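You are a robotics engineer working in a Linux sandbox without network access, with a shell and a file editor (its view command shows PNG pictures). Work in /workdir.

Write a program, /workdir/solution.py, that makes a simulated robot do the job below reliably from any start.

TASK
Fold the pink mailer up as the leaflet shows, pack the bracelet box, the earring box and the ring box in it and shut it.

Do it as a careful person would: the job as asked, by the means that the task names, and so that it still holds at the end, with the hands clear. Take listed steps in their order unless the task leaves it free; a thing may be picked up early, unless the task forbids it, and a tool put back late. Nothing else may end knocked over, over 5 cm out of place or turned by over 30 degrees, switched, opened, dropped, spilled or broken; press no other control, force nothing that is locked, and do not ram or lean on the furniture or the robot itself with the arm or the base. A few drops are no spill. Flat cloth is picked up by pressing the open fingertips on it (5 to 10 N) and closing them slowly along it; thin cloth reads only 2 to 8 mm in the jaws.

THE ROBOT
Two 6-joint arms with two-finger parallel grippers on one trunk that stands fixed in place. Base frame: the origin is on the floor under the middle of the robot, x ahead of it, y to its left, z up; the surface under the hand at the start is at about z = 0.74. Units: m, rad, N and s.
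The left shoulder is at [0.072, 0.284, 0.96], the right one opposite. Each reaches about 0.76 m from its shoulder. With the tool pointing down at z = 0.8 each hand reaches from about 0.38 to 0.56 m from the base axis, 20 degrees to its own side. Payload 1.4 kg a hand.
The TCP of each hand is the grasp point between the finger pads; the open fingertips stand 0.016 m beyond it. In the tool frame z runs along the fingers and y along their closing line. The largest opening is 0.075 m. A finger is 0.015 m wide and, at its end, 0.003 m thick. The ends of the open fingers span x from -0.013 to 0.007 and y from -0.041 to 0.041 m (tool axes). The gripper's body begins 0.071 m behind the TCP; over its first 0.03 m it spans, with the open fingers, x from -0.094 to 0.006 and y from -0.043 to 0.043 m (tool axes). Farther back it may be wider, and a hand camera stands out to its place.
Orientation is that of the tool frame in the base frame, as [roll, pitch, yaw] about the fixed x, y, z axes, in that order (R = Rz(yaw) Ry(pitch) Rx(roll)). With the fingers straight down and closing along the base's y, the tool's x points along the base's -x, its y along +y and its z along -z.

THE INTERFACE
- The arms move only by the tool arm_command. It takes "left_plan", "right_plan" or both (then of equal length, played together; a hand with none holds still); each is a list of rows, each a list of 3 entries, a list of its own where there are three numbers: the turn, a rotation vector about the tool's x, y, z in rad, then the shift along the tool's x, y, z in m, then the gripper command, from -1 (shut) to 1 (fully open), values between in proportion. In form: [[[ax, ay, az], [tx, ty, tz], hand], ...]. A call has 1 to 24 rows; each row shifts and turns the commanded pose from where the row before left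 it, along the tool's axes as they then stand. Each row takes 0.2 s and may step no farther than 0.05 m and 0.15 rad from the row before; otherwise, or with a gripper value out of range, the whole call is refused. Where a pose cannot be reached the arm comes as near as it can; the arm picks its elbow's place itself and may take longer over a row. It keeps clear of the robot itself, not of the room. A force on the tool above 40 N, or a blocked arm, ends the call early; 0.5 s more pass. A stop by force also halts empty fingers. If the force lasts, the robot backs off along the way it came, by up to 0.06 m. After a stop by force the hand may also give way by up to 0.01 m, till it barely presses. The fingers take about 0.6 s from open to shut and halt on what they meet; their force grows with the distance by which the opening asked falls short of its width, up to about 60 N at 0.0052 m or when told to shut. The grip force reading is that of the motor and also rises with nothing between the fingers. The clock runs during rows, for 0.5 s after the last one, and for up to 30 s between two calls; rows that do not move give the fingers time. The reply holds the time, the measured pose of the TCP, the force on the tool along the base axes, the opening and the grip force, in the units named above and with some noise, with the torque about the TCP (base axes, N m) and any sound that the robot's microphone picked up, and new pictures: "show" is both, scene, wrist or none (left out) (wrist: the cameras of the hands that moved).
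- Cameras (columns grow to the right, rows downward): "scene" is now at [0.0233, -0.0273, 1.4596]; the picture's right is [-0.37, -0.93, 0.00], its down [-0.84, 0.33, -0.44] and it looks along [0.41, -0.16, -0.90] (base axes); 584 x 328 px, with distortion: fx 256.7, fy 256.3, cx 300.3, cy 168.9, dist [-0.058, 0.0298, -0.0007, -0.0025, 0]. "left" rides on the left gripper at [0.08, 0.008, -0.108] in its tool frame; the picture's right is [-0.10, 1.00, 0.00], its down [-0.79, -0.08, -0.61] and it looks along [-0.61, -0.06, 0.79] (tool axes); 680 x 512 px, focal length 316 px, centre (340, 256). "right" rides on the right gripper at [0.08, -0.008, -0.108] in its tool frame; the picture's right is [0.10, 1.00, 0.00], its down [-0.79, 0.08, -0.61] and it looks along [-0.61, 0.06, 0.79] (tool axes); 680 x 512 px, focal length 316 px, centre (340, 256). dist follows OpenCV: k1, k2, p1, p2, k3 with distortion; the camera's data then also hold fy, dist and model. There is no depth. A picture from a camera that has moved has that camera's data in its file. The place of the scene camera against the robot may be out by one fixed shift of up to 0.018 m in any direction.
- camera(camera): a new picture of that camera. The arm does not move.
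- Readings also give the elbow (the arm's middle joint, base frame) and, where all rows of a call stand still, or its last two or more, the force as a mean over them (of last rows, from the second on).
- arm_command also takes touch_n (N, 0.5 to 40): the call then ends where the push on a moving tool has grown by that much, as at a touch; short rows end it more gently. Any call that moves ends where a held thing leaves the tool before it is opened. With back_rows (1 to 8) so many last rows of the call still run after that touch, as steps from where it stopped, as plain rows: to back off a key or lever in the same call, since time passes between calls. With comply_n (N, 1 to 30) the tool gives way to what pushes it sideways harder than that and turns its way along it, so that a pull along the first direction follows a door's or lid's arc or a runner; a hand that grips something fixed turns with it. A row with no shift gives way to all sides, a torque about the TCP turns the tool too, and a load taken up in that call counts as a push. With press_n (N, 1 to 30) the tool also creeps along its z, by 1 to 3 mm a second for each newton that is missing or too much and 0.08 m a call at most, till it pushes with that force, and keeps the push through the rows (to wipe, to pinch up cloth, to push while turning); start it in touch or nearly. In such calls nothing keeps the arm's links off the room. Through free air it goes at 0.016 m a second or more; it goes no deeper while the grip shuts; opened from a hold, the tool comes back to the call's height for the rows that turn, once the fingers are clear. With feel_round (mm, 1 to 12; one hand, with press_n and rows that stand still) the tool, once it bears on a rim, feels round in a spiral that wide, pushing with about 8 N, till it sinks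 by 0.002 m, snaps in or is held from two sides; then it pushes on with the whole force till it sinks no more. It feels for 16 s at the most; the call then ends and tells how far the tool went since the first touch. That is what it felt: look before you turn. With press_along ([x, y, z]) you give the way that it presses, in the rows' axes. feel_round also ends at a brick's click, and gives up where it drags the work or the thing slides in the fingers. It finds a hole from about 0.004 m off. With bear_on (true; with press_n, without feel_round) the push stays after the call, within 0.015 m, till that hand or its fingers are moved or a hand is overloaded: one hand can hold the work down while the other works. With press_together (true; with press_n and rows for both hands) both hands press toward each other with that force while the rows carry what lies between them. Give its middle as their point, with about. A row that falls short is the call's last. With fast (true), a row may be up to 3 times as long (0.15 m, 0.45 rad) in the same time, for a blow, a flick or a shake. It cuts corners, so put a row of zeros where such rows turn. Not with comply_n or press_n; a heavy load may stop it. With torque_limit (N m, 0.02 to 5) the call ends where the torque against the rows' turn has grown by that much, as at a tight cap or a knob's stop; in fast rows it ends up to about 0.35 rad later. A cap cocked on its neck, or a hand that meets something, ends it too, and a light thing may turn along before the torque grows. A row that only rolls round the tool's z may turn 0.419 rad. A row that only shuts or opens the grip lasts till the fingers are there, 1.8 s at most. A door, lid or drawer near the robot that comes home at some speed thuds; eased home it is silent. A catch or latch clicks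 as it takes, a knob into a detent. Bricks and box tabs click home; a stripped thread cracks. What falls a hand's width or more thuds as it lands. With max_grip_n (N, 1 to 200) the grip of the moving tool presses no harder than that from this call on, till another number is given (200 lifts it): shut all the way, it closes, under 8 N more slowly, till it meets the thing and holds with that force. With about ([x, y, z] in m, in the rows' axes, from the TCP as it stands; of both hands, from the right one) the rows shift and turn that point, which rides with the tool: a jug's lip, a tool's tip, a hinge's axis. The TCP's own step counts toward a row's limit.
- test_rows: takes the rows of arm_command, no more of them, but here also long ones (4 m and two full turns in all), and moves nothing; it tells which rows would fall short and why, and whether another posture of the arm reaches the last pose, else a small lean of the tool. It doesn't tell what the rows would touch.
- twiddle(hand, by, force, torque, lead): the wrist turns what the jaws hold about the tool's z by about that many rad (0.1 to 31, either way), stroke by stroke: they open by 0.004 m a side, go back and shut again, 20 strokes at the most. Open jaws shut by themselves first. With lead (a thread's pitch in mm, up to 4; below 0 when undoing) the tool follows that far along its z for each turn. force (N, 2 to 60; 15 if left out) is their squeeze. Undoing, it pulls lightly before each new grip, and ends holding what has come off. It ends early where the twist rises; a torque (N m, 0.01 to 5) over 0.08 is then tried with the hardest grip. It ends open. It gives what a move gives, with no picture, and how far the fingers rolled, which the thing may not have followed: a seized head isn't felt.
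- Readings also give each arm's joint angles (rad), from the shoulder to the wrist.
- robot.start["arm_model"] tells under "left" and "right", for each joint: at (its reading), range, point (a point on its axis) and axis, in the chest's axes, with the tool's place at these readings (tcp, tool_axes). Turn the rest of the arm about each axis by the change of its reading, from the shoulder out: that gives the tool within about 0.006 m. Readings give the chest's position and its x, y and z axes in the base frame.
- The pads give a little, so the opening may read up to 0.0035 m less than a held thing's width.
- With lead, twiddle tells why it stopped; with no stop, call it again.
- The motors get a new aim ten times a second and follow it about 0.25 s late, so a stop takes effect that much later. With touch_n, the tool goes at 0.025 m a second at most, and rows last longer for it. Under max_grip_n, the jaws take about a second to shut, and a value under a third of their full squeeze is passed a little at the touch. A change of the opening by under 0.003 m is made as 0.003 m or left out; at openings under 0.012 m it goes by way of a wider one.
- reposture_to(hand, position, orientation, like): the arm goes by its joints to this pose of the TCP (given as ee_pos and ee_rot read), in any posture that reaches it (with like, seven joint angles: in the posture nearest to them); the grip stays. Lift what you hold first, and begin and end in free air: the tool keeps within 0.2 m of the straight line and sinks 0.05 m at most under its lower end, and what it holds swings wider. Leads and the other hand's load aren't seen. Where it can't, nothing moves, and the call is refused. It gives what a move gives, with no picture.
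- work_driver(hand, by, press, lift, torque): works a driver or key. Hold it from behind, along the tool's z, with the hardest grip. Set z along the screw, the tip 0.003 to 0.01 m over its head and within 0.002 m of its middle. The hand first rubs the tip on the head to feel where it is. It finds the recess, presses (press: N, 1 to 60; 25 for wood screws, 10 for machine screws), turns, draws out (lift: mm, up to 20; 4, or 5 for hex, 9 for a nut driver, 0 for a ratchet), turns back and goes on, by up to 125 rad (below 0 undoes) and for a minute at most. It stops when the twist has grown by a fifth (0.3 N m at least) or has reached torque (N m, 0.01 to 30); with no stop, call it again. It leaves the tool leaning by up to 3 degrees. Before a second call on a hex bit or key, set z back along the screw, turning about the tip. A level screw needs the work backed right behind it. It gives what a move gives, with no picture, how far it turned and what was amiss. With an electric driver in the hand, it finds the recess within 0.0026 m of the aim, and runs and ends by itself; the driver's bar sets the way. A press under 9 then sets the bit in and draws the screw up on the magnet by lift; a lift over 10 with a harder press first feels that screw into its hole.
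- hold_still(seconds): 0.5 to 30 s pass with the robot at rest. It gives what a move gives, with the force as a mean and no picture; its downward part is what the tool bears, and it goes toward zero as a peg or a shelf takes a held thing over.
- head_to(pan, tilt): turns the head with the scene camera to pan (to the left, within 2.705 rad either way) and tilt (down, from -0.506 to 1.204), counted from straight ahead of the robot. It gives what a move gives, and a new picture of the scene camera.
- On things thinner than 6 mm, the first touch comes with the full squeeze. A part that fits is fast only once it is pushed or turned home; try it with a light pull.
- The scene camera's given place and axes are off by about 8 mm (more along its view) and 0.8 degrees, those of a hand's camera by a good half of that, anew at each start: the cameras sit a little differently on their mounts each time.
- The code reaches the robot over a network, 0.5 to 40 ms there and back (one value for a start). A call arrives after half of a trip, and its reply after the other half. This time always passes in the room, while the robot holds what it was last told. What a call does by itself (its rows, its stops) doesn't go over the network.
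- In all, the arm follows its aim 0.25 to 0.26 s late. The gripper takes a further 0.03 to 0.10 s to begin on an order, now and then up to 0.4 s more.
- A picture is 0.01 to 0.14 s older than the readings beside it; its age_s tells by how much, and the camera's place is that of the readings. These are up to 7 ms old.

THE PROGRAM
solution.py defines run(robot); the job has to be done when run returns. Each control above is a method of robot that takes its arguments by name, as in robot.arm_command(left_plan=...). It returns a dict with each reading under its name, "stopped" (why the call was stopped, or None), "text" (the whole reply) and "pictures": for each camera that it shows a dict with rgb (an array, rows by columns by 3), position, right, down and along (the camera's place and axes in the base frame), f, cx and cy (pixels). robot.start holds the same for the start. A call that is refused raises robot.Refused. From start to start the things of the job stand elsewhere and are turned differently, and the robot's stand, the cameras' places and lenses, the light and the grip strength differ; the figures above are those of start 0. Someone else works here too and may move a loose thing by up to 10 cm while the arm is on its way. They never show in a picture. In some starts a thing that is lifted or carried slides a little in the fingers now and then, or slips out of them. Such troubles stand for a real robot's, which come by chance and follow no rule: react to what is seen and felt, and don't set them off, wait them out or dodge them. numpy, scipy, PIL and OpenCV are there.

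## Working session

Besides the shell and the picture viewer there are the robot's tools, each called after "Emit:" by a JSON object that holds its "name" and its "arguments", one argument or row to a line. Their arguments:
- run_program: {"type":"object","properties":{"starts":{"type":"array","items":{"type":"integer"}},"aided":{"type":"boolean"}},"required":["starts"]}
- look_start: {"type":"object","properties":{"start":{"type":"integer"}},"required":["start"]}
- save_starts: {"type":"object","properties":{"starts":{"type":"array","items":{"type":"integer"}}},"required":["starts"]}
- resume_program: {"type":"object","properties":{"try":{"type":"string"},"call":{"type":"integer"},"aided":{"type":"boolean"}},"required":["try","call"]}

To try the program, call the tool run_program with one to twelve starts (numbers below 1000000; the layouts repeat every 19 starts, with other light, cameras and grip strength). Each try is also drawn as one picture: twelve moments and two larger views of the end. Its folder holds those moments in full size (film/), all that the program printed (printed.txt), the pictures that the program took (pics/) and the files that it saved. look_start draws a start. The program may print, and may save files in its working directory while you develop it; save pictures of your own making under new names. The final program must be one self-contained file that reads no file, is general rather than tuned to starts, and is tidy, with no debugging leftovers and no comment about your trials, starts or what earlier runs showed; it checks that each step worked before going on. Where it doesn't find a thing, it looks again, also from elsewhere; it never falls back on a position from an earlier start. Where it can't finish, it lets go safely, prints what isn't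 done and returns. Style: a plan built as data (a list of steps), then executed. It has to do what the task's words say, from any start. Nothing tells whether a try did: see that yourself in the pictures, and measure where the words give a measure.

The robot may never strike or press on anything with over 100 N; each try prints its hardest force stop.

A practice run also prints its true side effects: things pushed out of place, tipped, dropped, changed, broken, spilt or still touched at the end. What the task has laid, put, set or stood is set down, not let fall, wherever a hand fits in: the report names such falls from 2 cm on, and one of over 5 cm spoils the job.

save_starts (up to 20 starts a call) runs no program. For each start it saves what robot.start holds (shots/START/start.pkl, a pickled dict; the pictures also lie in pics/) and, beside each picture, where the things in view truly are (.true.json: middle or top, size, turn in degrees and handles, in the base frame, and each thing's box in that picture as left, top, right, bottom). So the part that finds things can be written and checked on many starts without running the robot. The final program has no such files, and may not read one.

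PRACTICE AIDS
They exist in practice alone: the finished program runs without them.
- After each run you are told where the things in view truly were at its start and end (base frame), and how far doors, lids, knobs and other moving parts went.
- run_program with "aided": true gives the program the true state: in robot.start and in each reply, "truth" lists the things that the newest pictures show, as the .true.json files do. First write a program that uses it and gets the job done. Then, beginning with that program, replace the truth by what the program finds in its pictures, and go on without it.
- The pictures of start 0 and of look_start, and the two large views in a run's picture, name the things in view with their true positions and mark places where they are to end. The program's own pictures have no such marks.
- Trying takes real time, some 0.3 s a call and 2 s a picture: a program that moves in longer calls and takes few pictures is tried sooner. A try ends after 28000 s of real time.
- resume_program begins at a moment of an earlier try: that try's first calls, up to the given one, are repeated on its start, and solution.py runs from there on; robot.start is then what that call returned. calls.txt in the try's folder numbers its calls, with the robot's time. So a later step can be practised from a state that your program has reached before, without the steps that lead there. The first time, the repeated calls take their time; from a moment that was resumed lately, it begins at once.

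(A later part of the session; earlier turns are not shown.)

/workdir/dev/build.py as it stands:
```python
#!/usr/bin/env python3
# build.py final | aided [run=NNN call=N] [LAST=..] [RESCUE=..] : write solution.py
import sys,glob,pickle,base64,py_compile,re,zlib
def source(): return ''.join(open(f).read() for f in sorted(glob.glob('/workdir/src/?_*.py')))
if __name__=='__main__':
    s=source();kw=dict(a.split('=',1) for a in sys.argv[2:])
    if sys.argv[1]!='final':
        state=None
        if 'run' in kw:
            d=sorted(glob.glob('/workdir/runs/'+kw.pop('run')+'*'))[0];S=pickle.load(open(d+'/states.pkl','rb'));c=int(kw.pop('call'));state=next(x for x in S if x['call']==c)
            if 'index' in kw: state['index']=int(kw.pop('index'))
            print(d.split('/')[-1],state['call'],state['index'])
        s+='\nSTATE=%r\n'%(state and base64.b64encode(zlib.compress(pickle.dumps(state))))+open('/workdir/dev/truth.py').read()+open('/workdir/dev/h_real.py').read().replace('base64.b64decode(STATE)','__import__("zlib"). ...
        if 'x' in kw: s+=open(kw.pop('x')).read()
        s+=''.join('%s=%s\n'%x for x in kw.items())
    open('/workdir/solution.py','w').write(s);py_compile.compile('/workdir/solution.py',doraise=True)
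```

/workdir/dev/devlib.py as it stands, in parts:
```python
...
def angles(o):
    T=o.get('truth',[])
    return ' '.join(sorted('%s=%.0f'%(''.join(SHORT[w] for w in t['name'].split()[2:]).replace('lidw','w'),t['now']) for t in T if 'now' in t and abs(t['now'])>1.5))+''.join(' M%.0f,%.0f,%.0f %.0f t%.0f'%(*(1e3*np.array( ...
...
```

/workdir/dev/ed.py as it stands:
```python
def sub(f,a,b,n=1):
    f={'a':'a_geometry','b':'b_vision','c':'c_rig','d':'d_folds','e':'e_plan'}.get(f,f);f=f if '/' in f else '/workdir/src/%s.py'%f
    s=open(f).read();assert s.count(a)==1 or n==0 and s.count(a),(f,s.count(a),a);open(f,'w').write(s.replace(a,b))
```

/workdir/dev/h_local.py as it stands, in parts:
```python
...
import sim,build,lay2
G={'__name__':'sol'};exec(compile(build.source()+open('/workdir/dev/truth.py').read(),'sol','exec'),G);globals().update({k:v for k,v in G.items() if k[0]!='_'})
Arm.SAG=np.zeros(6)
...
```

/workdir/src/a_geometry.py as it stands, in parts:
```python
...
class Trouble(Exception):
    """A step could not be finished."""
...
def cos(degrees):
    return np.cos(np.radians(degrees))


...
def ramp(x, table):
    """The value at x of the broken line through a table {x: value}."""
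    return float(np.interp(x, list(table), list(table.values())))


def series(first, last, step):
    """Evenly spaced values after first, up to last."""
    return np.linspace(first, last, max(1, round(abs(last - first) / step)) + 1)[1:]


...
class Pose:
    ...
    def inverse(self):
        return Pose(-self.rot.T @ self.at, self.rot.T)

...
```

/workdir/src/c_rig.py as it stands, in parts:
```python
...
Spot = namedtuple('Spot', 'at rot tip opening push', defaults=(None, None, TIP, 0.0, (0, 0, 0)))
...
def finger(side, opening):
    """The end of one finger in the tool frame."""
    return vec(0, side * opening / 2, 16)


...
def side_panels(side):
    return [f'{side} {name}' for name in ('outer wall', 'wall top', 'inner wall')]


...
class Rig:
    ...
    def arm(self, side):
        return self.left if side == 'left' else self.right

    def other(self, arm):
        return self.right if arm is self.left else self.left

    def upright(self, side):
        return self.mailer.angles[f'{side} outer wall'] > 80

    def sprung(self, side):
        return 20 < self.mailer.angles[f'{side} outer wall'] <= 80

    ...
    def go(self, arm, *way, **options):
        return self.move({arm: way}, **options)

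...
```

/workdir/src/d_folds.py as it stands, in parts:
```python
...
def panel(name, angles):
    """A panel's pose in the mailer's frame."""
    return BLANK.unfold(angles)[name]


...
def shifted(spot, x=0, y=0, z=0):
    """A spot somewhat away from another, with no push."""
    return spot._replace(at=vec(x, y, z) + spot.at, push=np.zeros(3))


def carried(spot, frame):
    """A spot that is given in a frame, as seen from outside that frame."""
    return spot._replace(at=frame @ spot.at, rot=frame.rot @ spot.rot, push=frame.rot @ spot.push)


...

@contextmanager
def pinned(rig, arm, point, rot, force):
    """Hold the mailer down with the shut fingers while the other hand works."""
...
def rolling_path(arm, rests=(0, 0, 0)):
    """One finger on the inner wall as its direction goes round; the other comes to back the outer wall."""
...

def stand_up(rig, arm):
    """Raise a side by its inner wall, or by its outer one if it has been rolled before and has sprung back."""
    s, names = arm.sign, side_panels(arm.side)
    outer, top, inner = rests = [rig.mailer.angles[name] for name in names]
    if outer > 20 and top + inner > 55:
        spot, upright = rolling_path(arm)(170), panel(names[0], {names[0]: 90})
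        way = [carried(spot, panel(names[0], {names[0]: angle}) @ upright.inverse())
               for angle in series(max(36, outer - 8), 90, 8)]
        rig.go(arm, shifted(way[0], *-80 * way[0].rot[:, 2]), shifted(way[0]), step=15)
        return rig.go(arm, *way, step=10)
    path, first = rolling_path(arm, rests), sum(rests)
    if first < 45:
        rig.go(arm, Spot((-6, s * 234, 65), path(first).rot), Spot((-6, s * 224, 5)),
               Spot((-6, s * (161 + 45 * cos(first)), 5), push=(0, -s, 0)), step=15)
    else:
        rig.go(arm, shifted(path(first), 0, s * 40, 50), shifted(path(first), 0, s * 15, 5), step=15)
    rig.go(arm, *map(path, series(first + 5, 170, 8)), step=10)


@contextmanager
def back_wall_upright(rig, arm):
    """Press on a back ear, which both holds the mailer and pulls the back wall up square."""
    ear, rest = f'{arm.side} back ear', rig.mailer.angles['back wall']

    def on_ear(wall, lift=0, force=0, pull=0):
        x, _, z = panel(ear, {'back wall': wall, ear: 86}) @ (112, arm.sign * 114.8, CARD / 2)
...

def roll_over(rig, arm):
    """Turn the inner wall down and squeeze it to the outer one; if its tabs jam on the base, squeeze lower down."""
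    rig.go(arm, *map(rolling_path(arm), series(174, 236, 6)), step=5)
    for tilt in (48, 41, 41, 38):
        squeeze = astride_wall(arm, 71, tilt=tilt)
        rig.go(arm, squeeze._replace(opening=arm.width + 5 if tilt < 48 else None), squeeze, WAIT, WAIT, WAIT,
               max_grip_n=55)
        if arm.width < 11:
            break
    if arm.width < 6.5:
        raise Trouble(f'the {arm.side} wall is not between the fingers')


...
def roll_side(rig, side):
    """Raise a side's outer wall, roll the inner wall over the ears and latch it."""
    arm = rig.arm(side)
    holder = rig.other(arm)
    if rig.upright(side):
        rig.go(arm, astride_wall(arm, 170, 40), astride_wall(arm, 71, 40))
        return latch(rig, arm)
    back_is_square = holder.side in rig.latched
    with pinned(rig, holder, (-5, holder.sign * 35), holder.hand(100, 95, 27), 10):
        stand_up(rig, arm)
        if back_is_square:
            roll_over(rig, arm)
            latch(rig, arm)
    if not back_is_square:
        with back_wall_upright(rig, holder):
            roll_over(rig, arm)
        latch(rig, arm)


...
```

```bash
cd /workdir/dev; cat > /tmp/p3.py <<'E'
import sys;sys.path.insert(0,'/workdir/dev')
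from ed import sub
s=open('/workdir/src/d_folds.py').read();a=s.index('def stand_up');b=s.index('@contextmanager\ndef back_wall_upright')
s=s[:a]+'''def stand_up(rig, arm):
    """Raise a side by its inner wall; gives the direction to which that has been turned."""
    s, rests = arm.sign, [rig.mailer.angles[name] for name in side_panels(arm.side)]
    path, first = rolling_path(arm, rests), sum(rests)
    if first < 45:
        rig.go(arm, Spot((-6, s * 234, 65), path(first).rot), Spot((-6, s * 224, 5)),
               Spot((-6, s * (161 + 45 * cos(first)), 5), push=(0, -s, 0)), step=15)
    else:
        rig.go(arm, shifted(path(first), 0, s * 40, 50), shifted(path(first), 0, s * 15, 5), step=15)
    rig.go(arm, *map(path, series(first + 5, 170, 8)), step=10)
    return 170


def stand_up_again(rig, arm):
    """Raise a side that was rolled and has sprung back, by its outer wall; gives the inner wall's direction."""
    wall, spot = f'{arm.side} outer wall', rolling_path(arm)(200)
    way = [carried(spot, panel(wall, {wall: angle}) @ panel(wall, {wall: 90}).inverse())
           for angle in series(max(36, rig.mailer.angles[wall] - 8), 94, 8)]
    wide = way[0]._replace(opening=spot.opening + 12, tip=finger(-arm.sign, spot.opening + 11))
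    rig.go(arm, shifted(wide, *-80 * wide.rot[:, 2]), shifted(wide), step=15)
    rig.go(arm, *way, step=10)
    return 200


'''+s[b:];open('/workdir/src/d_folds.py','w').write(s)
sub('d','def roll_over(rig, arm):','def roll_over(rig, arm, first):')
sub('d','series(174, 236, 6)','series(first + 4, 236, 6)')
sub('d','''    if arm.width < 6.5:
        raise Trouble(f'the {arm.side} wall is not between the fingers')''','''    if not 6.5 < arm.width < 24:
        raise Trouble(f'the {arm.side} wall is not doubled between the fingers')''')
sub('d','        stand_up(rig, arm)\n','        reached = (stand_up_again if rig.sprung(side) and top + inner > 55 else stand_up)(rig, arm)\n')
sub('d','roll_over(rig, arm)\n','roll_over(rig, arm, reached)\n',0)
sub('d','''    holder = rig.other(arm)
    if rig.upright(side):''','''    holder, (_, top, inner) = rig.other(arm), [rig.mailer.angles[name] for name in side_panels(side)]
    if rig.upright(side):''')
E
python3 /tmp/p3.py; P="put={'bracelet box':(420,-430,0),'earring box':(250,-400,0),'ring box':(330,420,0)}"
(./h_local.py state="'ears'" first=10 last=10 verbose=1 "$P" rest="{'right outer wall':50,'right wall top':39,'right inner wall':70}" 2>&1 | head -16 > /tmp/o1.txt & ./h_local.py state="'ears'" first=10 last=10 verbose=1 "$P" rest="{'right outer wall':48,'right wall top':52,'right inner wall':42}" 2>&1 | head -16 > /tmp/o2.txt; wait); cat /tmp/o1.txt /tmp/o2.txt | sed 's/Lbe=.. Lfe=.. Li=.. //; s/Rw=.. //' | grep -v "pinned\|bear\|stand_by" | cut -c1-200
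```

```text
    stand_up_again r(20,-113,49) F(-1,-1,4) w64 Rbe=85 Rfe=85 Ri=70 Ro=49 Rt=39 b=77 f=83 lid=-13 Lp0~base:14
    stand_up_again r(25,-77,54) F(-9,-8,15) w52 Rbe=150 Rfe=88 Ri=76 Ro=81 Rt=37 b=90 f=83 lid=-16 tuck=-2 Lm0~base:1 Lp0~base:15 Lwrist2~tf:1 Rm0~row:9 Rp0~riw:20 rbe~riw:27 rfe~row:0
    back_wall_upright l(62,72,92) F(-1,2,10) w-0 Lw=-5 Rbe=114 Rfe=88 Ri=77 Ro=81 Rt=37 b=82 f=83 lid=-8 Lbody~llw:9 Lbody~tf:1 Lm2~llw:3 Lm2~tf:0 Lp2~llw:3 Lp2~tf:1 Rm0~row:5 Rp0~riw:9 rbe~riw:14 rfe
    back_wall_upright l(35,75,57) F(4,1,8) w-0 Lw=-16 Rbe=93 Rfe=87 Ri=78 Ro=77 Rt=44 b=90 f=83 lid=-13 Lbody~llw:15 Lm0~lbe:6 Lm0~llw:2 Lm0~lid:5 Lm1~llw:2 Lm2~llw:1 Lp0~lbe:19 Rm0~row:4 Rm1~row:1 Rp
    roll_over r(24,-78,39) F(-3,-1,7) w35 Lw=-14 Rbe=89 Rfe=88 Ri=95 Ro=85 Rt=46 b=89 f=84 lid=-12 Lbody~llw:2 Lm1~lbe:7 Lp1~lbe:6 Rm0~row:6 Rp0~riw:9 rbe~riw:15 rbe~row:1 rfe~riw:17 rfe~row:6 riw~rlw
    roll_over r(28,-89,28) F(-1,0,3) w8 Lw=-16 Rbe=90 Rfe=90 Ri=121 Ro=90 Rt=58 b=89 f=84 lid=-11 Lbody~llw:2 Lm1~lbe:5 Lp1~lbe:7 Rm0~row:23 Rm1~row:20 Rm2~row:18 Rp0~riw:14 Rp1~riw:13 Rp2~riw:14 rbe~
    back_wall_upright l(39,73,141) F(0,-1,0) w-0 Rbe=90 Rfe=90 Ri=124 Ro=91 Rt=55 b=86 f=84 Lbody~llw:2 Lm1~lbe:4 Lp1~lbe:5 Rm0~row:26 Rm1~row:21 Rm2~row:16 Rp0~riw:22 Rp1~riw:20 Rp2~riw:16 rbe~riw:16
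    latch r(30,-87,28) F(-6,-2,12) w8 Rbe=90 Rfe=90 Ri=123 Ro=91 Rt=56 b=86 f=84 Rm0~row:25 Rm1~row:21 Rm2~row:15 Rp0~riw:22 Rp1~riw:20 Rp2~riw:16 rbe~riw:17 rbe~row:8 rfe~riw:15 rfe~row:8
    latch r(31,-87,27) F(-7,-2,27) w8 Rbe=90 Rfe=90 Ri=123 Ro=90 Rt=57 b=86 f=84 Rm0~row:25 Rm1~row:20 Rm2~row:16 Rp0~riw:22 Rp1~riw:19 Rp2~riw:16 rbe~riw:16 rbe~row:7 rfe~riw:14 rfe~row:6
    latch r(32,-87,26) F(-5,-1,23) w8 Rbe=90 Rfe=90 Ri=121 Ro=90 Rt=59 b=85 f=84 Rm0~row:24 Rm1~row:20 Rm2~row:17 Rp0~riw:21 Rp1~riw:19 Rp2~riw:18 rbe~riw:18 rbe~row:5 rfe~riw:15 rfe~row:5
    latch r(26,-86,18) F(1,1,21) w13 Rbe=89 Rfe=89 Ri=98 Ro=89 Rt=78 b=85 f=84 Rbody~rwt:21 Rm0~row:3 Rm1~row:1 Rp0~riw:2 rbe~riw:2 rbe~row:0 rfe~riw:2 rfe~row:1
    stand_up_again r(20,-114,50) F(-2,-2,5) w64 Rbe=85 Rfe=85 Ri=46 Ro=50 Rt=56 b=77 f=83 lid=-13 Lp0~base:14 Rp0~riw:1
    stand_up_again r(25,-76,54) F(-8,-8,14) w52 Rbe=148 Rfe=88 Ri=54 Ro=82 Rt=57 b=89 f=83 lid=-15 tuck=-2 Lm0~base:1 Lp0~base:15 Lwrist2~tf:1 Rm0~row:7 Rp0~riw:16 rbe~riw:22 rfe~row:0
    back_wall_upright l(62,72,92) F(-1,2,10) w-0 Lw=-6 Rbe=114 Rfe=88 Ri=56 Ro=82 Rt=56 b=83 f=83 lid=-7 Lbody~llw:9 Lbody~tf:1 Lm2~llw:4 Lm2~tf:0 Lp2~llw:3 Lp2~tf:0 Rm0~row:5 Rp0~riw:9 rbe~riw:14 rfe
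    back_wall_upright l(34,75,57) F(2,1,9) w-0 Lw=-16 Rbe=92 Rfe=87 Ri=56 Ro=79 Rt=63 b=91 f=82 lid=-13 Lbody~llw:16 Lm0~lbe:12 Lm0~llw:3 Lm0~lid:6 Lm1~llw:2 Lm2~llw:1 Lp0~lbe:13 Rm0~row:4 Rp0~riw:6 r
    roll_over r(24,-80,37) F(-2,-1,5) w35 Lw=-16 Rbe=91 Rfe=89 Ri=69 Ro=87 Rt=75 b=90 f=84 lid=-11 Lbody~llw:2 Lm0~lbe:6 Lm1~lbe:5 Lp0~lbe:2 Lp1~lbe:4 Rm0~row:6 Rp0~riw:4 rbe~riw:3 rfe~riw:8 rfe~row:2
    roll_over r(28,-89,27) F(-1,0,2) w9 Lw=-16 Rbe=89 Rfe=89 Ri=96 Ro=90 Rt=84 b=90 f=84 lid=-11 Lbody~llw:2 Lm1~lbe:6 Lp1~lbe:4 Rm0~row:16 Rm1~row:20 Rm2~row:20 Rp0~riw:16 Rp1~riw:21 Rp2~riw:22 rbe~r
    back_wall_upright l(39,73,142) F(0,-1,0) w-0 Rbe=89 Rfe=89 Ri=96 Ro=90 Rt=84 b=81 f=83 Lbody~llw:2 Lm1~lbe:6 Lp1~lbe:6 Rm0~row:21 Rm1~row:22 Rm2~row:24 Rp0~riw:18 Rp1~riw:21 Rp2~riw:23 rbe~riw:6 r
    latch r(31,-85,27) F(-2,-1,6) w9 Rbe=89 Rfe=89 Ri=96 Ro=90 Rt=84 b=81 f=83 Rm0~row:22 Rm1~row:22 Rm2~row:25 Rp0~riw:20 Rp1~riw:21 Rp2~riw:23 rbe~riw:5 rbe~row:1 rbe~rwt:4 rfe~riw:4 rfe~row:1
    latch r(33,-85,26) F(-3,0,22) w9 Rbe=89 Rfe=89 Ri=96 Ro=90 Rt=85 b=81 f=82 Rm0~row:21 Rm1~row:21 Rm2~row:24 Rp0~riw:18 Rp1~riw:22 Rp2~riw:22 rbe~riw:5 rbe~row:1 rbe~rwt:3 rfe~riw:3 rfe~row:1
    latch r(22,-89,19) F(1,1,-3) w13 Rbe=89 Rfe=89 Ri=95 Ro=90 Rt=84 b=81 f=82 Rbody~rwt:28 Rm0~row:1 Rp2~riw:1 rbe~riw:1 rbe~rwt:3 rfe~riw:1 rfe~row:1
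    latch r(24,-103,122) F(1,2,-1) w75 Rbe=89 Rfe=89 Ri=95 Ro=90 Rt=84 b=81 f=82 rbe~rwt:2 rfe~riw:0 rfe~row:0
```

```bash
cd /workdir/dev; cat > /tmp/p4.py <<'E'
import sys;sys.path.insert(0,'/workdir/dev')
from ed import sub
sub('d','''    """Raise a side by its inner wall; gives the direction to which that has been turned."""''','''    """Raise a side by its inner wall, till that is nearly level over the ears."""''')
sub('d','    return 170\n','')
sub('d','    return 200\n','')
sub('d','''has sprung back, by its outer wall; gives the inner wall's direction."""''','''has sprung back, by its outer wall."""''')
sub('d','def roll_over(rig, arm, first):','def roll_over(rig, arm, again):')
sub('d','''    rig.go(arm, *map(rolling_path(arm), series(first + 4, 236, 6)), step=5)''','''    if again:
        stand_up_again(rig, arm)
    rig.go(arm, *map(rolling_path(arm), series(200 if again else 174, 236, 6)), step=5)''')
sub('d','        reached = (stand_up_again if rig.sprung(side) and top + inner > 55 else stand_up)(rig, arm)\n','        if not again:\n            stand_up(rig, arm)\n')
sub('d','roll_over(rig, arm, reached)\n','roll_over(rig, arm, again)\n',0)
sub('d','    back_is_square = holder.side in rig.latched\n','    back_is_square, again = holder.side in rig.latched, rig.sprung(side) and top + inner > 55\n')
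E
python3 /tmp/p4.py; P="put={'bracelet box':(420,-430,0),'earring box':(250,-400,0),'ring box':(330,420,0)}"
./h_local.py state="'ears'" first=10 last=10 verbose=1 "$P" rest="{'right outer wall':50,'right wall top':39,'right inner wall':70}" 2>&1 | head -14 | sed 's/Lbe=.. Lfe=.. Li=.. //; s/Rw=.. //' | grep "stand_up\|roll_over" | cut -c1-200
cat > /tmp/x2.py <<'E'
FAIL=1
_latch=latch
def latch(rig,arm):
    global FAIL
    if FAIL: FAIL-=1;raise Trouble('forced')
    _latch(rig,arm)
E
./build.py aided run=073_start49 call=330 index=11 RESCUE=False LAST=11 x=/tmp/x2.py
```

```text
    stand_up_again r(20,-113,49) F(-1,-1,4) w64 Lw=-15 Rbe=85 Rfe=85 Ri=70 Ro=49 Rt=39 b=89 f=83 lid=-9 Lbody~llw:1 Lm0~lbe:4 Lm1~lbe:5 Lp0~lbe:5 Lp1~lbe:5 rbe~row:1
    stand_up_again r(23,-79,52) F(-9,-8,15) w52 Lw=-15 Rbe=88 Rfe=135 Ri=80 Ro=79 Rt=37 b=89 f=92 lid=-9 Lbody~llw:2 Lm1~lbe:5 Lp1~lbe:6 Rm0~row:7 Rm1~row:2 Rp0~riw:21 fw~riw:8 rbe~row:1 rfe~riw:29
    roll_over r(33,-78,54) F(-19,-15,29) w40 Lw=-12 Rbe=89 Rfe=121 Ri=121 Ro=87 b=88 f=92 lid=-10 Lbody~llw:2 Lm1~lbe:6 Lp1~lbe:6 Rm0~row:41 Rm1~row:17 Rm1~rwt:18 Rm2~rwt:19 Rp0~riw:66 base~lfe:3 fw~r
    roll_over r(29,-89,30) F(-3,-4,8) w8 Lw=-14 Rbe=90 Rfe=90 Ri=126 Ro=91 Rt=54 b=88 f=85 lid=-7 Lbody~llw:2 Lm1~lbe:10 Lp1~lbe:6 Rm0~row:16 Rm1~row:17 Rm1~rwt:18 Rm2~row:38 Rm2~rwt:19 Rp0~riw:57 Rp1
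073_start49 330 11
```

Emit:
{"name": "resume_program", "arguments": {
  "try": "073_start49",
  "call": 330,
  "aided": true
}}

```text
start 49: the program ran to its end; ended at 930 s after 22 calls; force stops 0; side effects: none; picture: runs/077_start49/film.png
truly, at the start (base frame, m): pink mailer middle [0.45, 0.103, 0.741], turned -93.0 degrees; bracelet box middle [0.471, -0.278, 0.749], turned 41.0 degrees; pink mailer inside top [0.454, 0.103, 0.743], turned -93.0 degrees; earring box middle [0.374, -0.245, 0.749], turned -113.0 degrees; ring box middle [0.45, 0.364, 0.75], turned -84.0 degrees; pink mailer front wall middle [0.364, 0.107, 0.741], turned to 0.0 degrees (shut 90.0, open 0.0); pink mailer left front ear middle [0.37, 0.222, 0.741], turned to -0.0 degrees (shut 90.0, open 0.0); pink mailer right front ear middle [0.359, -0.008, 0.741], turned to -0.0 degrees (shut 90.0, open 0.0); pink mailer right inner wall middle [0.441, -0.088, 0.741], turned to 0.0 degrees (shut 90.0, open 0.0); pink mailer right wall top middle [0.443, -0.055, 0.741], turned to 0.0 degrees (shut 90.0, open 0.0); pink mailer left outer wall middle [0.456, 0.227, 0.741], turned to -0.0 degrees (shut 90.0, open 0.0); pink mailer right outer wall middle [0.444, -0.021, 0.741], turned to -0.0 degrees (shut 90.0, open 0.0); pink mailer left wall top middle [0.458, 0.261, 0.741], turned to 0.0 degrees (shut 90.0, open 0.0); pink mailer left inner wall middle [0.46, 0.294, 0.741], turned to 0.0 degrees (shut 90.0, open 0.0); pink mailer back wall middle [0.537, 0.099, 0.741], turned to -0.0 degrees (shut 90.0, open 0.0); pink mailer left back ear middle [0.542, 0.214, 0.741], turned to 0.0 degrees (shut 90.0, open 0.0)
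truly, at the end (base frame, m): pink mailer middle [0.382, -0.008, 0.741], turned -85.0 degrees; bracelet box middle [0.471, -0.407, 0.749], turned 1.0 degrees; pink mailer inside top [0.386, -0.008, 0.743], turned -85.0 degrees; earring box middle [0.299, -0.334, 0.749], turned -90.0 degrees; ring box middle [0.462, 0.396, 0.75], turned 0.0 degrees; pink mailer right lid wing middle [0.459, -0.105, 0.858], turned to 18.5 degrees (shut 90.0, open 0.0); pink mailer left lid wing middle [0.446, 0.103, 0.855], turned to -1.3 degrees (shut 90.0, open 0.0); pink mailer left wall top middle [0.374, 0.082, 0.803], turned to 87.6 degrees (shut 90.0, open 0.0); pink mailer right wall top middle [0.391, -0.098, 0.803], turned to 81.0 degrees (shut 90.0, open 0.0); pink mailer left outer wall middle [0.373, 0.085, 0.772], turned to 89.5 degrees (shut 90.0, open 0.0); pink mailer right outer wall middle [0.391, -0.101, 0.772], turned to 89.6 degrees (shut 90.0, open 0.0); pink mailer left inner wall middle [0.374, 0.078, 0.773], turned to 91.8 degrees (shut 90.0, open 0.0); pink mailer right inner wall middle [0.39, -0.094, 0.774], turned to 98.3 degrees (shut 90.0, open 0.0); pink mailer left back ear middle [0.406, 0.085, 0.771], turned to 89.5 degrees (shut 90.0, open 0.0); pink mailer right back ear middle [0.423, -0.095, 0.771], turned to 89.5 degrees (shut 90.0, open 0.0); pink mailer lid middle [0.456, -0.001, 0.855], turned to -16.2 degrees (shut 90.0, open 0.0)
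truly, parts that move: pink mailer front wall turns from 90 (shut) to 0 (open) degrees: 0 at the start, 0 to 89.1 on the way, 89.1 at the end; pink mailer left front ear turns from 90 (shut) to 0 (open) degrees: -0 at the start, -0 to 90 on the way, 89.5 at the end; pink mailer right front ear turns from 90 (shut) to 0 (open) degrees: -0 at the start, -0 to 89.5 on the way, 89.5 at the end; pink mailer right inner wall turns from 90 (shut) to 0 (open) degrees: 0 at the start, 0 to 98.3 on the way, 98.3 at the end; pink mailer right wall top turns from 90 (shut) to 0 (open) degrees: 0 at the start, 0 to 81.6 on the way, 81 at the end; pink mailer left outer wall turns from 90 (shut) to 0 (open) degrees: -0 at the start, -0 to 90.4 on the way, 89.5 at the end; pink mailer right outer wall turns from 90 (shut) to 0 (open) degrees: -0 at the start, -0 to 89.6 on the way, 89.6 at the end; pink mailer left wall top turns from 90 (shut) to 0 (open) degrees: 0 at the start, 0 to 89.8 on the way, 87.6 at the end
Trying to roll the left side wall over and latch it: forced
While letting go: a hand fell short of its way
done
```

```bash
cd /workdir; sed 's/Rfe=[0-9]* //; s/Rw=[0-9]* //; s/Ri=[0-9]* //; s/Rt=[0-9]* //' runs/077_start49/dev.txt | cut -c1-190
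```

```text
   0s #330 [11] roll the left side wall over and latch it (try 0)
    331 875s pinned  r(-10,-38,5) F(-1,-2,7) w0.0 g40   :: 380,-12,6 
    332 878s pinned  r(-10,-38,4) F(2,-1,13) w0.0 g40   :: 380,-12,6 
    333 881s stand_up  l(-8,204,4) F(-2,2,1) w0.0 g37   :: 380,-12,6 
    334 886s stand_up  l(-2,111,86) F(-4,2,2) w65.8 g0   :: 380,-12,6 Li=33 Lo=81 Lt=8
    335 889s stand_up  l(4,83,64) F(1,-1,3) w66.6 g0   :: 380,-12,6 Lbe=90 Li=48 Lo=90 Lt=35
    336 893s roll_over  l(18,81,33) F(-2,2,4) w35.1 g0   :: 380,-12,6 Li=56 Lo=88 Lt=90
    337 895s roll_over  l(25,88,26) F(-1,1,4) w8.6 g52   :: 381,-12,6 Li=108 Lo=90 Lt=72
   TROUBLE forced
    338 898s let_go  l(-28,87,80) F(2,-4,-2) w22.6 g0   :: 381,-12,6 Li=106 Lo=90 Lt=73
    339 898s reposture repo l(-28,87,80) F(1,0,-1) w22.6 g0   :: 381,-12,6 Li=106 Lo=90 Lt=73
    340 900s let_go  r(-12,-70,70) F(-1,0,-3) w0.0 g40   :: 382,-11,6 Li=106 Lo=90 Lt=73
    341 901s reposture repo r(-12,-70,69) F(0,0,0) w0.0 g41   :: 382,-11,6 Li=106 Lo=90 Lt=73
    342 903s let_go  l(-33,87,84) F(2,-2,-3) w36.4 g0  left hand out of reach, approached as far as the arm can: row 3 (row 3: the arm would meet the robot's body; s :: 382,-11,6 Li=106 Lo=9
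    343 905s let_go  r(-14,-102,138) F(0,1,-3) w0.0 g40   :: 382,-11,6 Li=106 Lo=90 Lt=73
    344 906s reposture repo r(-14,-102,138) F(2,0,2) w0.0 g40   :: 382,-11,6 Li=106 Lo=90 Lt=73
    345 910s look_on  l(-9,216,151) F(-5,0,-1) w0.0 g36 r(-9,-214,151) F(-5,0,-1) w0.0 g40 s+r+l  :: 382,-11,6 Li=106 Lo=90 Lt=73
    346 910s reposture repo l(-9,216,150) F(1,0,0) w0.0 g35   :: 382,-11,6 Li=106 Lo=90 Lt=73
   survey 5s #346 M 382,-11,6 err [ 1.3 -0.3 -0.5] Lfe=90+5 Li=106+9 Lo=90 Lt=73-17 Rbe=90 Ro=90 | Lbe=90 b=85 f=92 lid=-14 OFF
 910s #346 [11] roll the left side wall over and latch it (try 1)
    347 918s roll_side  l(22,89,24) F(-3,2,3) w40.0 g0   :: 382,-11,6 Lfe=90 Li=106 Lt=73 f=87
    348 922s latch  l(26,89,22) F(-4,3,8) w9.4 g7   :: 384,-12,6 Lfe=90 Li=105 Lt=75 f=87
    349 923s latch  l(20,93,12) F(0,-1,22) w9.4 g7  heard: click, click :: 383,-11,6 Lfe=90 Li=96 Lt=84 b=89
    350 924s latch  l(25,91,21) F(0,0,-2) w13.3 g0   :: 382,-8,5 Lfe=90 Li=92 Lt=88 b=89
    351 927s latch  l(25,104,122) F(0,0,-5) w74.9 g0   :: 382,-8,5 Lfe=90 Li=92 Lt=88 b=89
    352 930s look_on  l(-9,216,150) F(-4,0,0) w0.0 g33 r(-10,-214,149) F(0,0,-3) w0.0 g39 s+r+l  :: 382,-8,5 Li=92 Lt=88
   survey 6s #352 M 382,-8,5 err [ 1.2 -0.4  0. ] Lbe=90 Li=92+8 Lo=90 Lt=88-8 lid=-16 Rbe=90 Ro=90 | b=87 f=89 
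end 930s
```

```bash
cd /workdir/dev; cat > /tmp/p5.py <<'E'
import sys;sys.path.insert(0,'/workdir/dev')
from ed import sub
sub('d','def rolling_path(arm, rests=(0, 0, 0)):','def rolling_path(arm, rests=(0, 0, 0), slack=13):')
sub('d','ramp(angle, {170: 112.3, 200: 99.3})','98.8 + ramp(angle, {170: slack, 200: 0.5})')
sub('d','slack=13','slack=13.5')
sub('d','''def stand_up_again(rig, arm):''','''def stand_up_again(rig, arm, spot):''')
sub('d','''    wall, spot = f'{arm.side} outer wall', rolling_path(arm)(200)
''','''    wall = f'{arm.side} outer wall'
''')
sub('d','- 8), 94, 8)]','- 8), 90, 8)]')
sub('d','''    if again:
        stand_up_again(rig, arm)
    rig.go(arm, *map(rolling_path(arm), series(200 if again else 174, 236, 6)), step=5)''','''    path = rolling_path(arm, slack=-2) if again else rolling_path(arm)
    if again:
        stand_up_again(rig, arm, path(170))
    rig.go(arm, *map(path, series(174, 236, 6)), step=5)''')
sub('d','opening=spot.opening + 12, tip=finger(-arm.sign, spot.opening + 11)','opening=spot.opening + 14, tip=finger(-arm.sign, spot.opening + 16)')
E
python3 /tmp/p5.py; P="put={'bracelet box':(420,-430,0),'earring box':(250,-400,0),'ring box':(330,420,0)}"
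for r in "50,'right wall top':39,'right inner wall':70" "48,'right wall top':52,'right inner wall':42"; do ./h_local.py state="'ears'" first=10 last=10 verbose=1 "$P" rest="{'right outer wall':$r}" 2>&1 | head -14 | sed 's/Lbe=.. Lfe=.. Li=.. //; s/Rw=.. //; s/ L[a-z0-9]*~[a-z]*:[0-9]*//g' | grep "stand_up\|roll_over" | cut -c1-200; done
cat > /tmp/x2.py <<'E'
FAIL=1
_astride=astride_wall
def astride_wall(*a,**k):
    global FAIL
    if FAIL: FAIL-=1;raise Trouble('forced')
    return _astride(*a,**k)
E
./build.py aided run=073_start49 call=330 index=11 RESCUE=False LAST=11 x=/tmp/x2.py
```

```text
    stand_up_again r(11,-126,63) F(-2,-1,4) w64 Lw=-15 Rbe=85 Rfe=85 Ri=70 Ro=49 Rt=39 b=89 f=83 lid=-9 rbe~row:1
    stand_up_again r(3,-83,62) F(-4,-4,1) w50 Lw=-14 Rbe=88 Rfe=87 Ri=70 Ro=76 Rt=39 b=89 f=83 lid=-10 Rm0~row:2 rbe~row:1 rfe~row:0
    roll_over r(22,-80,37) F(-4,-1,6) w35 Lw=-12 Rbe=89 Rfe=89 Ri=97 Ro=86 Rt=46 b=89 f=85 lid=-11 Rm0~row:9 Rp0~riw:9 rbe~riw:16 rbe~row:1 rfe~riw:18 rfe~row:2 riw~rlw:15
    roll_over r(27,-91,26) F(0,1,1) w9 Lw=-15 Rbe=90 Rfe=90 Ri=120 Ro=90 Rt=60 b=89 f=85 lid=-9 Rm0~row:22 Rm1~row:19 Rm2~row:15 Rp0~riw:11 Rp1~riw:15 Rp2~riw:15 rbe~riw:16 rbe~row:3 rfe~riw:12 rfe~ro
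    stand_up_again r(11,-127,62) F(-2,-1,4) w64 Lw=-15 Rbe=85 Rfe=85 Ri=42 Ro=47 Rt=52 b=89 f=83 lid=-9 rbe~row:1 riw~rlw:0
    stand_up_again r(6,-81,64) F(-3,-4,2) w50 Lw=-14 Rbe=88 Rfe=87 Ri=45 Ro=79 Rt=54 b=89 f=82 lid=-10 Rm0~row:2 Rp0~riw:1 rbe~row:1 rfe~row:0 riw~rlw:0
    roll_over r(22,-80,36) F(-3,-1,5) w35 Lw=-14 Rbe=89 Rfe=89 Ri=71 Ro=86 Rt=73 b=89 f=85 lid=-9 Rm0~row:8 Rp0~riw:6 rbe~riw:6 rbe~row:1 rfe~riw:16 rfe~row:1
    roll_over r(27,-91,26) F(0,0,2) w9 Lw=-14 Rbe=89 Rfe=89 Ri=96 Ro=90 Rt=84 b=89 f=84 lid=-9 Rm0~row:15 Rm1~row:18 Rm2~row:20 Rp0~riw:15 Rp1~riw:22 Rp2~riw:23 rbe~riw:10 rbe~row:1 rfe~riw:4 rfe~row:
073_start49 330 11
```

Emit:
{"name": "resume_program", "arguments": {
  "try": "073_start49",
  "call": 330,
  "aided": true
}}

```text
start 49: the program ran to its end; ended at 1044 s after 73 calls; force stops 0; side effects: none; picture: runs/078_start49/film.png
truly, at the start (base frame, m): pink mailer middle [0.45, 0.103, 0.741], turned -93.0 degrees; bracelet box middle [0.471, -0.278, 0.749], turned 41.0 degrees; pink mailer inside top [0.454, 0.103, 0.743], turned -93.0 degrees; earring box middle [0.374, -0.245, 0.749], turned -113.0 degrees; ring box middle [0.45, 0.364, 0.75], turned -84.0 degrees; pink mailer front wall middle [0.364, 0.107, 0.741], turned to 0.0 degrees (shut 90.0, open 0.0); pink mailer left front ear middle [0.37, 0.222, 0.741], turned to -0.0 degrees (shut 90.0, open 0.0); pink mailer right front ear middle [0.359, -0.008, 0.741], turned to -0.0 degrees (shut 90.0, open 0.0); pink mailer right inner wall middle [0.441, -0.088, 0.741], turned to 0.0 degrees (shut 90.0, open 0.0); pink mailer right wall top middle [0.443, -0.055, 0.741], turned to 0.0 degrees (shut 90.0, open 0.0); pink mailer left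 outer wall middle [0.456, 0.227, 0.741], turned to -0.0 degrees (shut 90.0, open 0.0); pink mailer right outer wall middle [0.444, -0.021, 0.741], turned to -0.0 degrees (shut 90.0, open 0.0); pink mailer left wall top middle [0.458, 0.261, 0.741], turned to 0.0 degrees (shut 90.0, open 0.0); pink mailer left inner wall middle [0.46, 0.294, 0.741], turned to 0.0 degrees (shut 90.0, open 0.0); pink mailer back wall middle [0.537, 0.099, 0.741], turned to -0.0 degrees (shut 90.0, open 0.0); pink mailer left back ear middle [0.542, 0.214, 0.741], turned to 0.0 degrees (shut 90.0, open 0.0)
truly, at the end (base frame, m): pink mailer middle [0.388, 0.001, 0.741], turned -89.0 degrees; bracelet box middle [0.471, -0.407, 0.749], turned 1.0 degrees; pink mailer inside top [0.392, 0.001, 0.743], turned -89.0 degrees; earring box middle [0.299, -0.334, 0.749], turned -90.0 degrees; ring box middle [0.462, 0.396, 0.75], turned 0.0 degrees; pink mailer right lid wing middle [0.457, -0.101, 0.858], turned to 18.5 degrees (shut 90.0, open 0.0); pink mailer left lid wing middle [0.461, 0.107, 0.856], turned to 0.2 degrees (shut 90.0, open 0.0); pink mailer left wall top middle [0.387, 0.092, 0.803], turned to 84.7 degrees (shut 90.0, open 0.0); pink mailer right wall top middle [0.389, -0.089, 0.803], turned to 79.8 degrees (shut 90.0, open 0.0); pink mailer left outer wall middle [0.387, 0.095, 0.772], turned to 89.6 degrees (shut 90.0, open 0.0); pink mailer right outer wall middle [0.389, -0.092, 0.772], turned to 89.6 degrees (shut 90.0, open 0.0); pink mailer right inner wall middle [0.389, -0.085, 0.774], turned to 99.4 degrees (shut 90.0, open 0.0); pink mailer left inner wall middle [0.387, 0.088, 0.773], turned to 94.6 degrees (shut 90.0, open 0.0); pink mailer right back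 ear middle [0.421, -0.088, 0.771], turned to 89.5 degrees (shut 90.0, open 0.0); pink mailer left back ear middle [0.419, 0.092, 0.771], turned to 89.5 degrees (shut 90.0, open 0.0); pink mailer lid middle [0.462, 0.002, 0.855], turned to -16.6 degrees (shut 90.0, open 0.0)
truly, parts that move: pink mailer front wall turns from 90 (shut) to 0 (open) degrees: 0 at the start, 0 to 89.1 on the way, 89.1 at the end; pink mailer left front ear turns from 90 (shut) to 0 (open) degrees: -0 at the start, -0 to 90 on the way, 89.5 at the end; pink mailer right front ear turns from 90 (shut) to 0 (open) degrees: -0 at the start, -0 to 89.5 on the way, 89.5 at the end; pink mailer right inner wall turns from 90 (shut) to 0 (open) degrees: 0 at the start, 0 to 99.4 on the way, 99.4 at the end; pink mailer right wall top turns from 90 (shut) to 0 (open) degrees: 0 at the start, 0 to 81.6 on the way, 79.8 at the end; pink mailer left outer wall turns from 90 (shut) to 0 (open) degrees: -0 at the start, -0 to 90.4 on the way, 89.6 at the end; pink mailer right outer wall turns from 90 (shut) to 0 (open) degrees: -0 at the start, -0 to 89.7 on the way, 89.6 at the end; pink mailer left wall top turns from 90 (shut) to 0 (open) degrees: 0 at the start, 0 to 89.7 on the way, 84.7 at the end
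Trying to roll the left side wall over and latch it: forced
While letting go: a hand fell short of its way
done
```

```bash
cd /workdir; sed 's/Rfe=[0-9]* //; s/Rw=[0-9]* //; s/Ri=[0-9]* //; s/Rt=[0-9]* //' runs/078_start49/dev.txt | grep -v "pinned\|repo\|let_go" | cut -c1-170 | head -40
```

```text
   0s #330 [11] roll the left side wall over and latch it (try 0)
    333 881s stand_up  l(-7,204,4) F(3,3,-3) w0.0 g37   :: 380,-12,6 
    334 886s stand_up  l(-3,112,86) F(-2,1,2) w65.8 g0   :: 380,-12,6 Li=33 Lo=81 Lt=8
    335 889s stand_up  l(5,83,64) F(-2,1,4) w66.3 g0   :: 380,-12,6 Lbe=90 Li=48 Lo=90 Lt=36
    336 894s roll_over  l(19,82,33) F(-2,1,3) w35.1 g0   :: 380,-12,6 Li=57 Lo=88 Lt=90
   TROUBLE forced
    344 908s look_on  l(-10,216,149) F(-5,-1,0) w0.0 g38 r(-9,-214,151) F(-4,0,0) w0.0 g40 s+r+l  :: 380,-11,6 Li=25 Lo=43 Lt=41
   survey 4s #345 M 380,-11,6 err [ 1.2  0.3 -0.2] Lbe=85+6 Lfe=86+6 Li=25-31 Lo=43 Lt=41+28 Ro=90 | b=86 f=82 lid=-15 OFF
 908s #345 [11] lift the edge of the left inner wall (try 0)
    346 914s approach  l(-1,191,43) F(-4,2,1) w68.9 g0 l  :: 380,-11,6 Lbe=85 Lfe=86 Li=25 Lt=41 f=88
   approach #346 M 380,-11,6 err [-0.1  0.2 -0.4] f=88-6 Lbe=85+6 Lfe=86+6 Li=25-31 Lo=43 Lt=41+28 Ro=90 | b=86 lid=-15 OFF
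    347 915s press  l(0,190,10) F(0,0,2) w68.9 g0   :: 380,-12,6 Lbe=84 Lfe=86 Li=25 Lt=41 f=88
    348 917s press  l(0,190,-1) F(0,0,5) w68.9 g0   :: 380,-12,6 Lbe=84 Lfe=86 Li=25 Lt=41 f=88
    349 918s press  l(0,190,-1) F(-1,0,12) w68.9 g0   :: 380,-12,6 Lbe=84 Lfe=86 Li=25 Lt=41 f=88
    350 919s press  l(-1,191,-2) F(-2,-1,17) w68.9 g0   :: 380,-12,6 Lbe=84 Lfe=86 Li=25 Lt=41 f=88
    351 920s press  l(-1,191,-2) F(-1,1,20) w68.9 g0   :: 380,-12,6 Lbe=84 Lfe=86 Li=25 Lt=41 f=88
    352 926s pinch_up  l(-1,194,-3) F(3,0,19) w58.2 g6   :: 380,-12,6 Lbe=84 Lfe=86 Li=25 Lt=41 f=88
    353 927s pinch_up  l(-1,194,-3) F(3,1,19) w58.2 g6   :: 380,-12,6 Lbe=84 Lfe=86 Li=25 Lt=41 f=88
    354 930s pinch_up  l(0,180,-2) F(-3,0,12) w21.6 g1   :: 380,-12,6 Lbe=84 Lfe=86 Li=25 Lt=41 f=88
    355 932s pinch_up  l(0,192,49) F(2,-1,-2) w74.9 g0   :: 383,-15,4 Lbe=84 Lfe=86 Li=25 Lt=41 f=88
    356 934s look_on  l(-11,216,148) F(4,2,0) w0.0 g38 r(-10,-214,149) F(1,1,-2) w0.0 g40 s+r+l  :: 383,-15,4 Lfe=86 Li=25 Lt=41
   survey 1s #356 M 383,-15,4 err [ 1.1 -0.6 -0.5] Lfe=86+3 Li=25-28 Lo=44 Lt=41+26 Rbe=90 Ro=90 | Lbe=90 b=87 f=84 lid=-16 OFF
 934s #356 [11] lift the edge of the left inner wall (try 1)
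    357 938s approach  l(0,190,42) F(-4,2,2) w69.2 g0 l  :: 383,-15,4 Lbe=84 Li=25 Lt=41
   approach #357 M 383,-15,4 err [-0.2  0.  -0.6] b=88 Lbe=84+5 Lfe=86+3 Li=25-28 Lo=44 Lt=41+26 Ro=90 | f=84 lid=-16 OFF
    358 939s press  l(1,190,8) F(1,-1,2) w69.2 g0   :: 383,-16,4 Lbe=84 Li=25 Lt=41
    359 941s press  l(0,190,-1) F(-3,1,8) w68.9 g0   :: 383,-16,4 Lbe=84 Li=25 Lt=41 f=88
    360 942s press  l(0,191,-1) F(-2,1,15) w68.9 g0   :: 383,-16,4 Lbe=84 Li=25 Lt=41 f=88
    361 943s press  l(0,191,-2) F(-2,1,17) w68.9 g0   :: 383,-16,4 Lbe=84 Li=25 Lt=41 f=88
    362 944s press  l(0,191,-2) F(-2,-1,19) w68.9 g0   :: 383,-16,4 Lbe=84 Li=25 Lt=41 f=88
    363 950s pinch_up  l(-1,198,-3) F(0,2,18) w48.9 g5   :: 383,-16,4 Lbe=84 Li=25 Lt=41 f=88
    364 951s pinch_up  l(-1,198,-3) F(1,2,18) w48.6 g5   :: 383,-16,4 Lbe=84 Li=25 Lt=41 f=88
    365 953s pinch_up  l(0,191,51) F(0,1,-4) w74.6 g0   :: 385,-19,3 Lbe=84 Li=25 Lt=41 f=88
    366 955s look_on  l(-10,216,148) F(5,0,1) w0.0 g38 r(-9,-215,149) F(0,0,-2) w0.0 g40 s+r+l  :: 385,-19,3 Li=25 Lt=41
   survey 2s #366 M 385,-19,3 err [ 1.1 -0.2 -0.3] Lfe=85 Li=25-21 Lo=44 Lt=41+20 Rbe=90 Ro=90 | Lbe=89 b=87 f=82 lid=-16 OFF
 955s #366 [11] lift the edge of the left inner wall (try 2)
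    367 958s approach  l(-1,190,43) F(-4,2,1) w68.6 g0 l  :: 385,-21,2 Lbe=84 Li=25 Lt=41 f=88
   approach #367 M 385,-21,2 err [ 0.9  1.5 -0.1] f=88-6 Lbe=84+4 Lfe=85 Li=25-21 Lo=44 Lt=41+20 Ro=90 | b=87 lid=-16 OFF
    368 959s press  l(0,190,9) F(-1,0,2) w68.6 g0   :: 385,-21,2 Lbe=84 Li=25 Lt=41 f=88
    369 961s press  l(0,190,-1) F(-2,0,5) w68.6 g0   :: 385,-21,2 Lbe=84 Li=25 Lt=41 f=88
```

```bash
cd /workdir; sed 's/Rfe=[0-9]* //; s/Rw=[0-9]* //; s/Ri=[0-9]* //; s/Rt=[0-9]* //' runs/078_start49/dev.txt | grep -v "pinned\|repo\|let_go\|press\|pinch_up\|approach" | cut -c1-170 | tail -18; cd dev; python3 - <<'E'
from ed import sub
sub('e',"    return rig.mailer.angles[f'{side} inner wall'] >= least\n","    return rig.mailer.angles[f'{side} inner wall'] >= least or rig.sprung(side)\n")
E
```

```text
 998s #386 [11] slide the mailer into place (try 0)
    387 1006s slide_by_wall  r(-12,-90,39) F(-1,0,1) w9.1 g23   :: 387,-28,0 Li=25 Lt=41 f=88
    388 1007s tow  r(-10,-60,39) F(-4,-3,1) w9.1 g23   :: 387,1,1 Li=25 Lt=41 f=88
    389 1008s slide_by_wall  r(-45,-89,99) F(2,1,-3) w40.0 g0   :: 387,1,1 Li=25 Lt=41 f=88
    390 1011s look_on  l(-9,216,148) F(3,0,-1) w0.0 g38 r(-10,-216,150) F(-5,1,-1) w0.0 g39 s+r+l  :: 387,1,1 Lbe=84 Li=25 Lt=41
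   survey 1s #390 M 387,1,1 err [ 0.6  0.  -0.2] Lbe=84+4 Lfe=85-4 Li=25-13 Lo=44 Lt=41+13 Ro=90 | b=87 f=83 lid=-16 OFF
1011s #390 [11] roll the left side wall over and latch it (try 1)
    393 1022s stand_up_again  l(11,131,59) F(-2,1,4) w63.2 g0   :: 387,1,1 Lbe=84 Li=26 Lt=44 f=88
    394 1025s stand_up_again  l(8,77,66) F(-3,3,1) w49.4 g0   :: 387,1,1 Lfe=89 Li=32 Lo=84 f=88
    395 1029s roll_over  l(20,82,32) F(-2,1,2) w36.1 g1   :: 387,1,1 Lfe=89 Li=77 Lo=87 Lt=71 f=88
    396 1031s roll_over  l(26,90,24) F(-5,3,5) w8.3 g52   :: 388,1,1 Lfe=90 Li=111 Lo=90 Lt=69 f=88
    397 1033s latch  l(27,90,21) F(-2,0,7) w9.4 g6   :: 388,1,1 Lfe=90 Li=103 Lo=90 Lt=77 f=88
    398 1034s latch  l(22,93,12) F(0,-3,23) w9.4 g5  heard: click, click :: 388,1,1 Lfe=90 Li=99 Lo=90 Lt=81 f=88
    399 1036s latch  l(25,90,20) F(1,1,-6) w13.5 g0   :: 388,1,1 Lfe=90 Li=95 Lo=90 Lt=85 f=89
    400 1038s latch  l(25,105,120) F(2,-2,-4) w74.9 g0   :: 388,1,1 Li=95 Lo=90 Lt=85 f=89
    403 1044s look_on  l(-8,217,148) F(-4,0,-1) w0.0 g39 r(-10,-215,150) F(2,-1,1) w0.0 g39 s+r+l  :: 388,1,1 Li=95 Lo=90 Lt=85
   survey 4s #403 M 388,1,1 err [ 1.2 -0.3 -0.3] Lbe=90 Li=95+5 Lo=90 Lt=85-5 lid=-17 Rbe=90 Ro=90 | b=87 f=82 
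end 1044s
```

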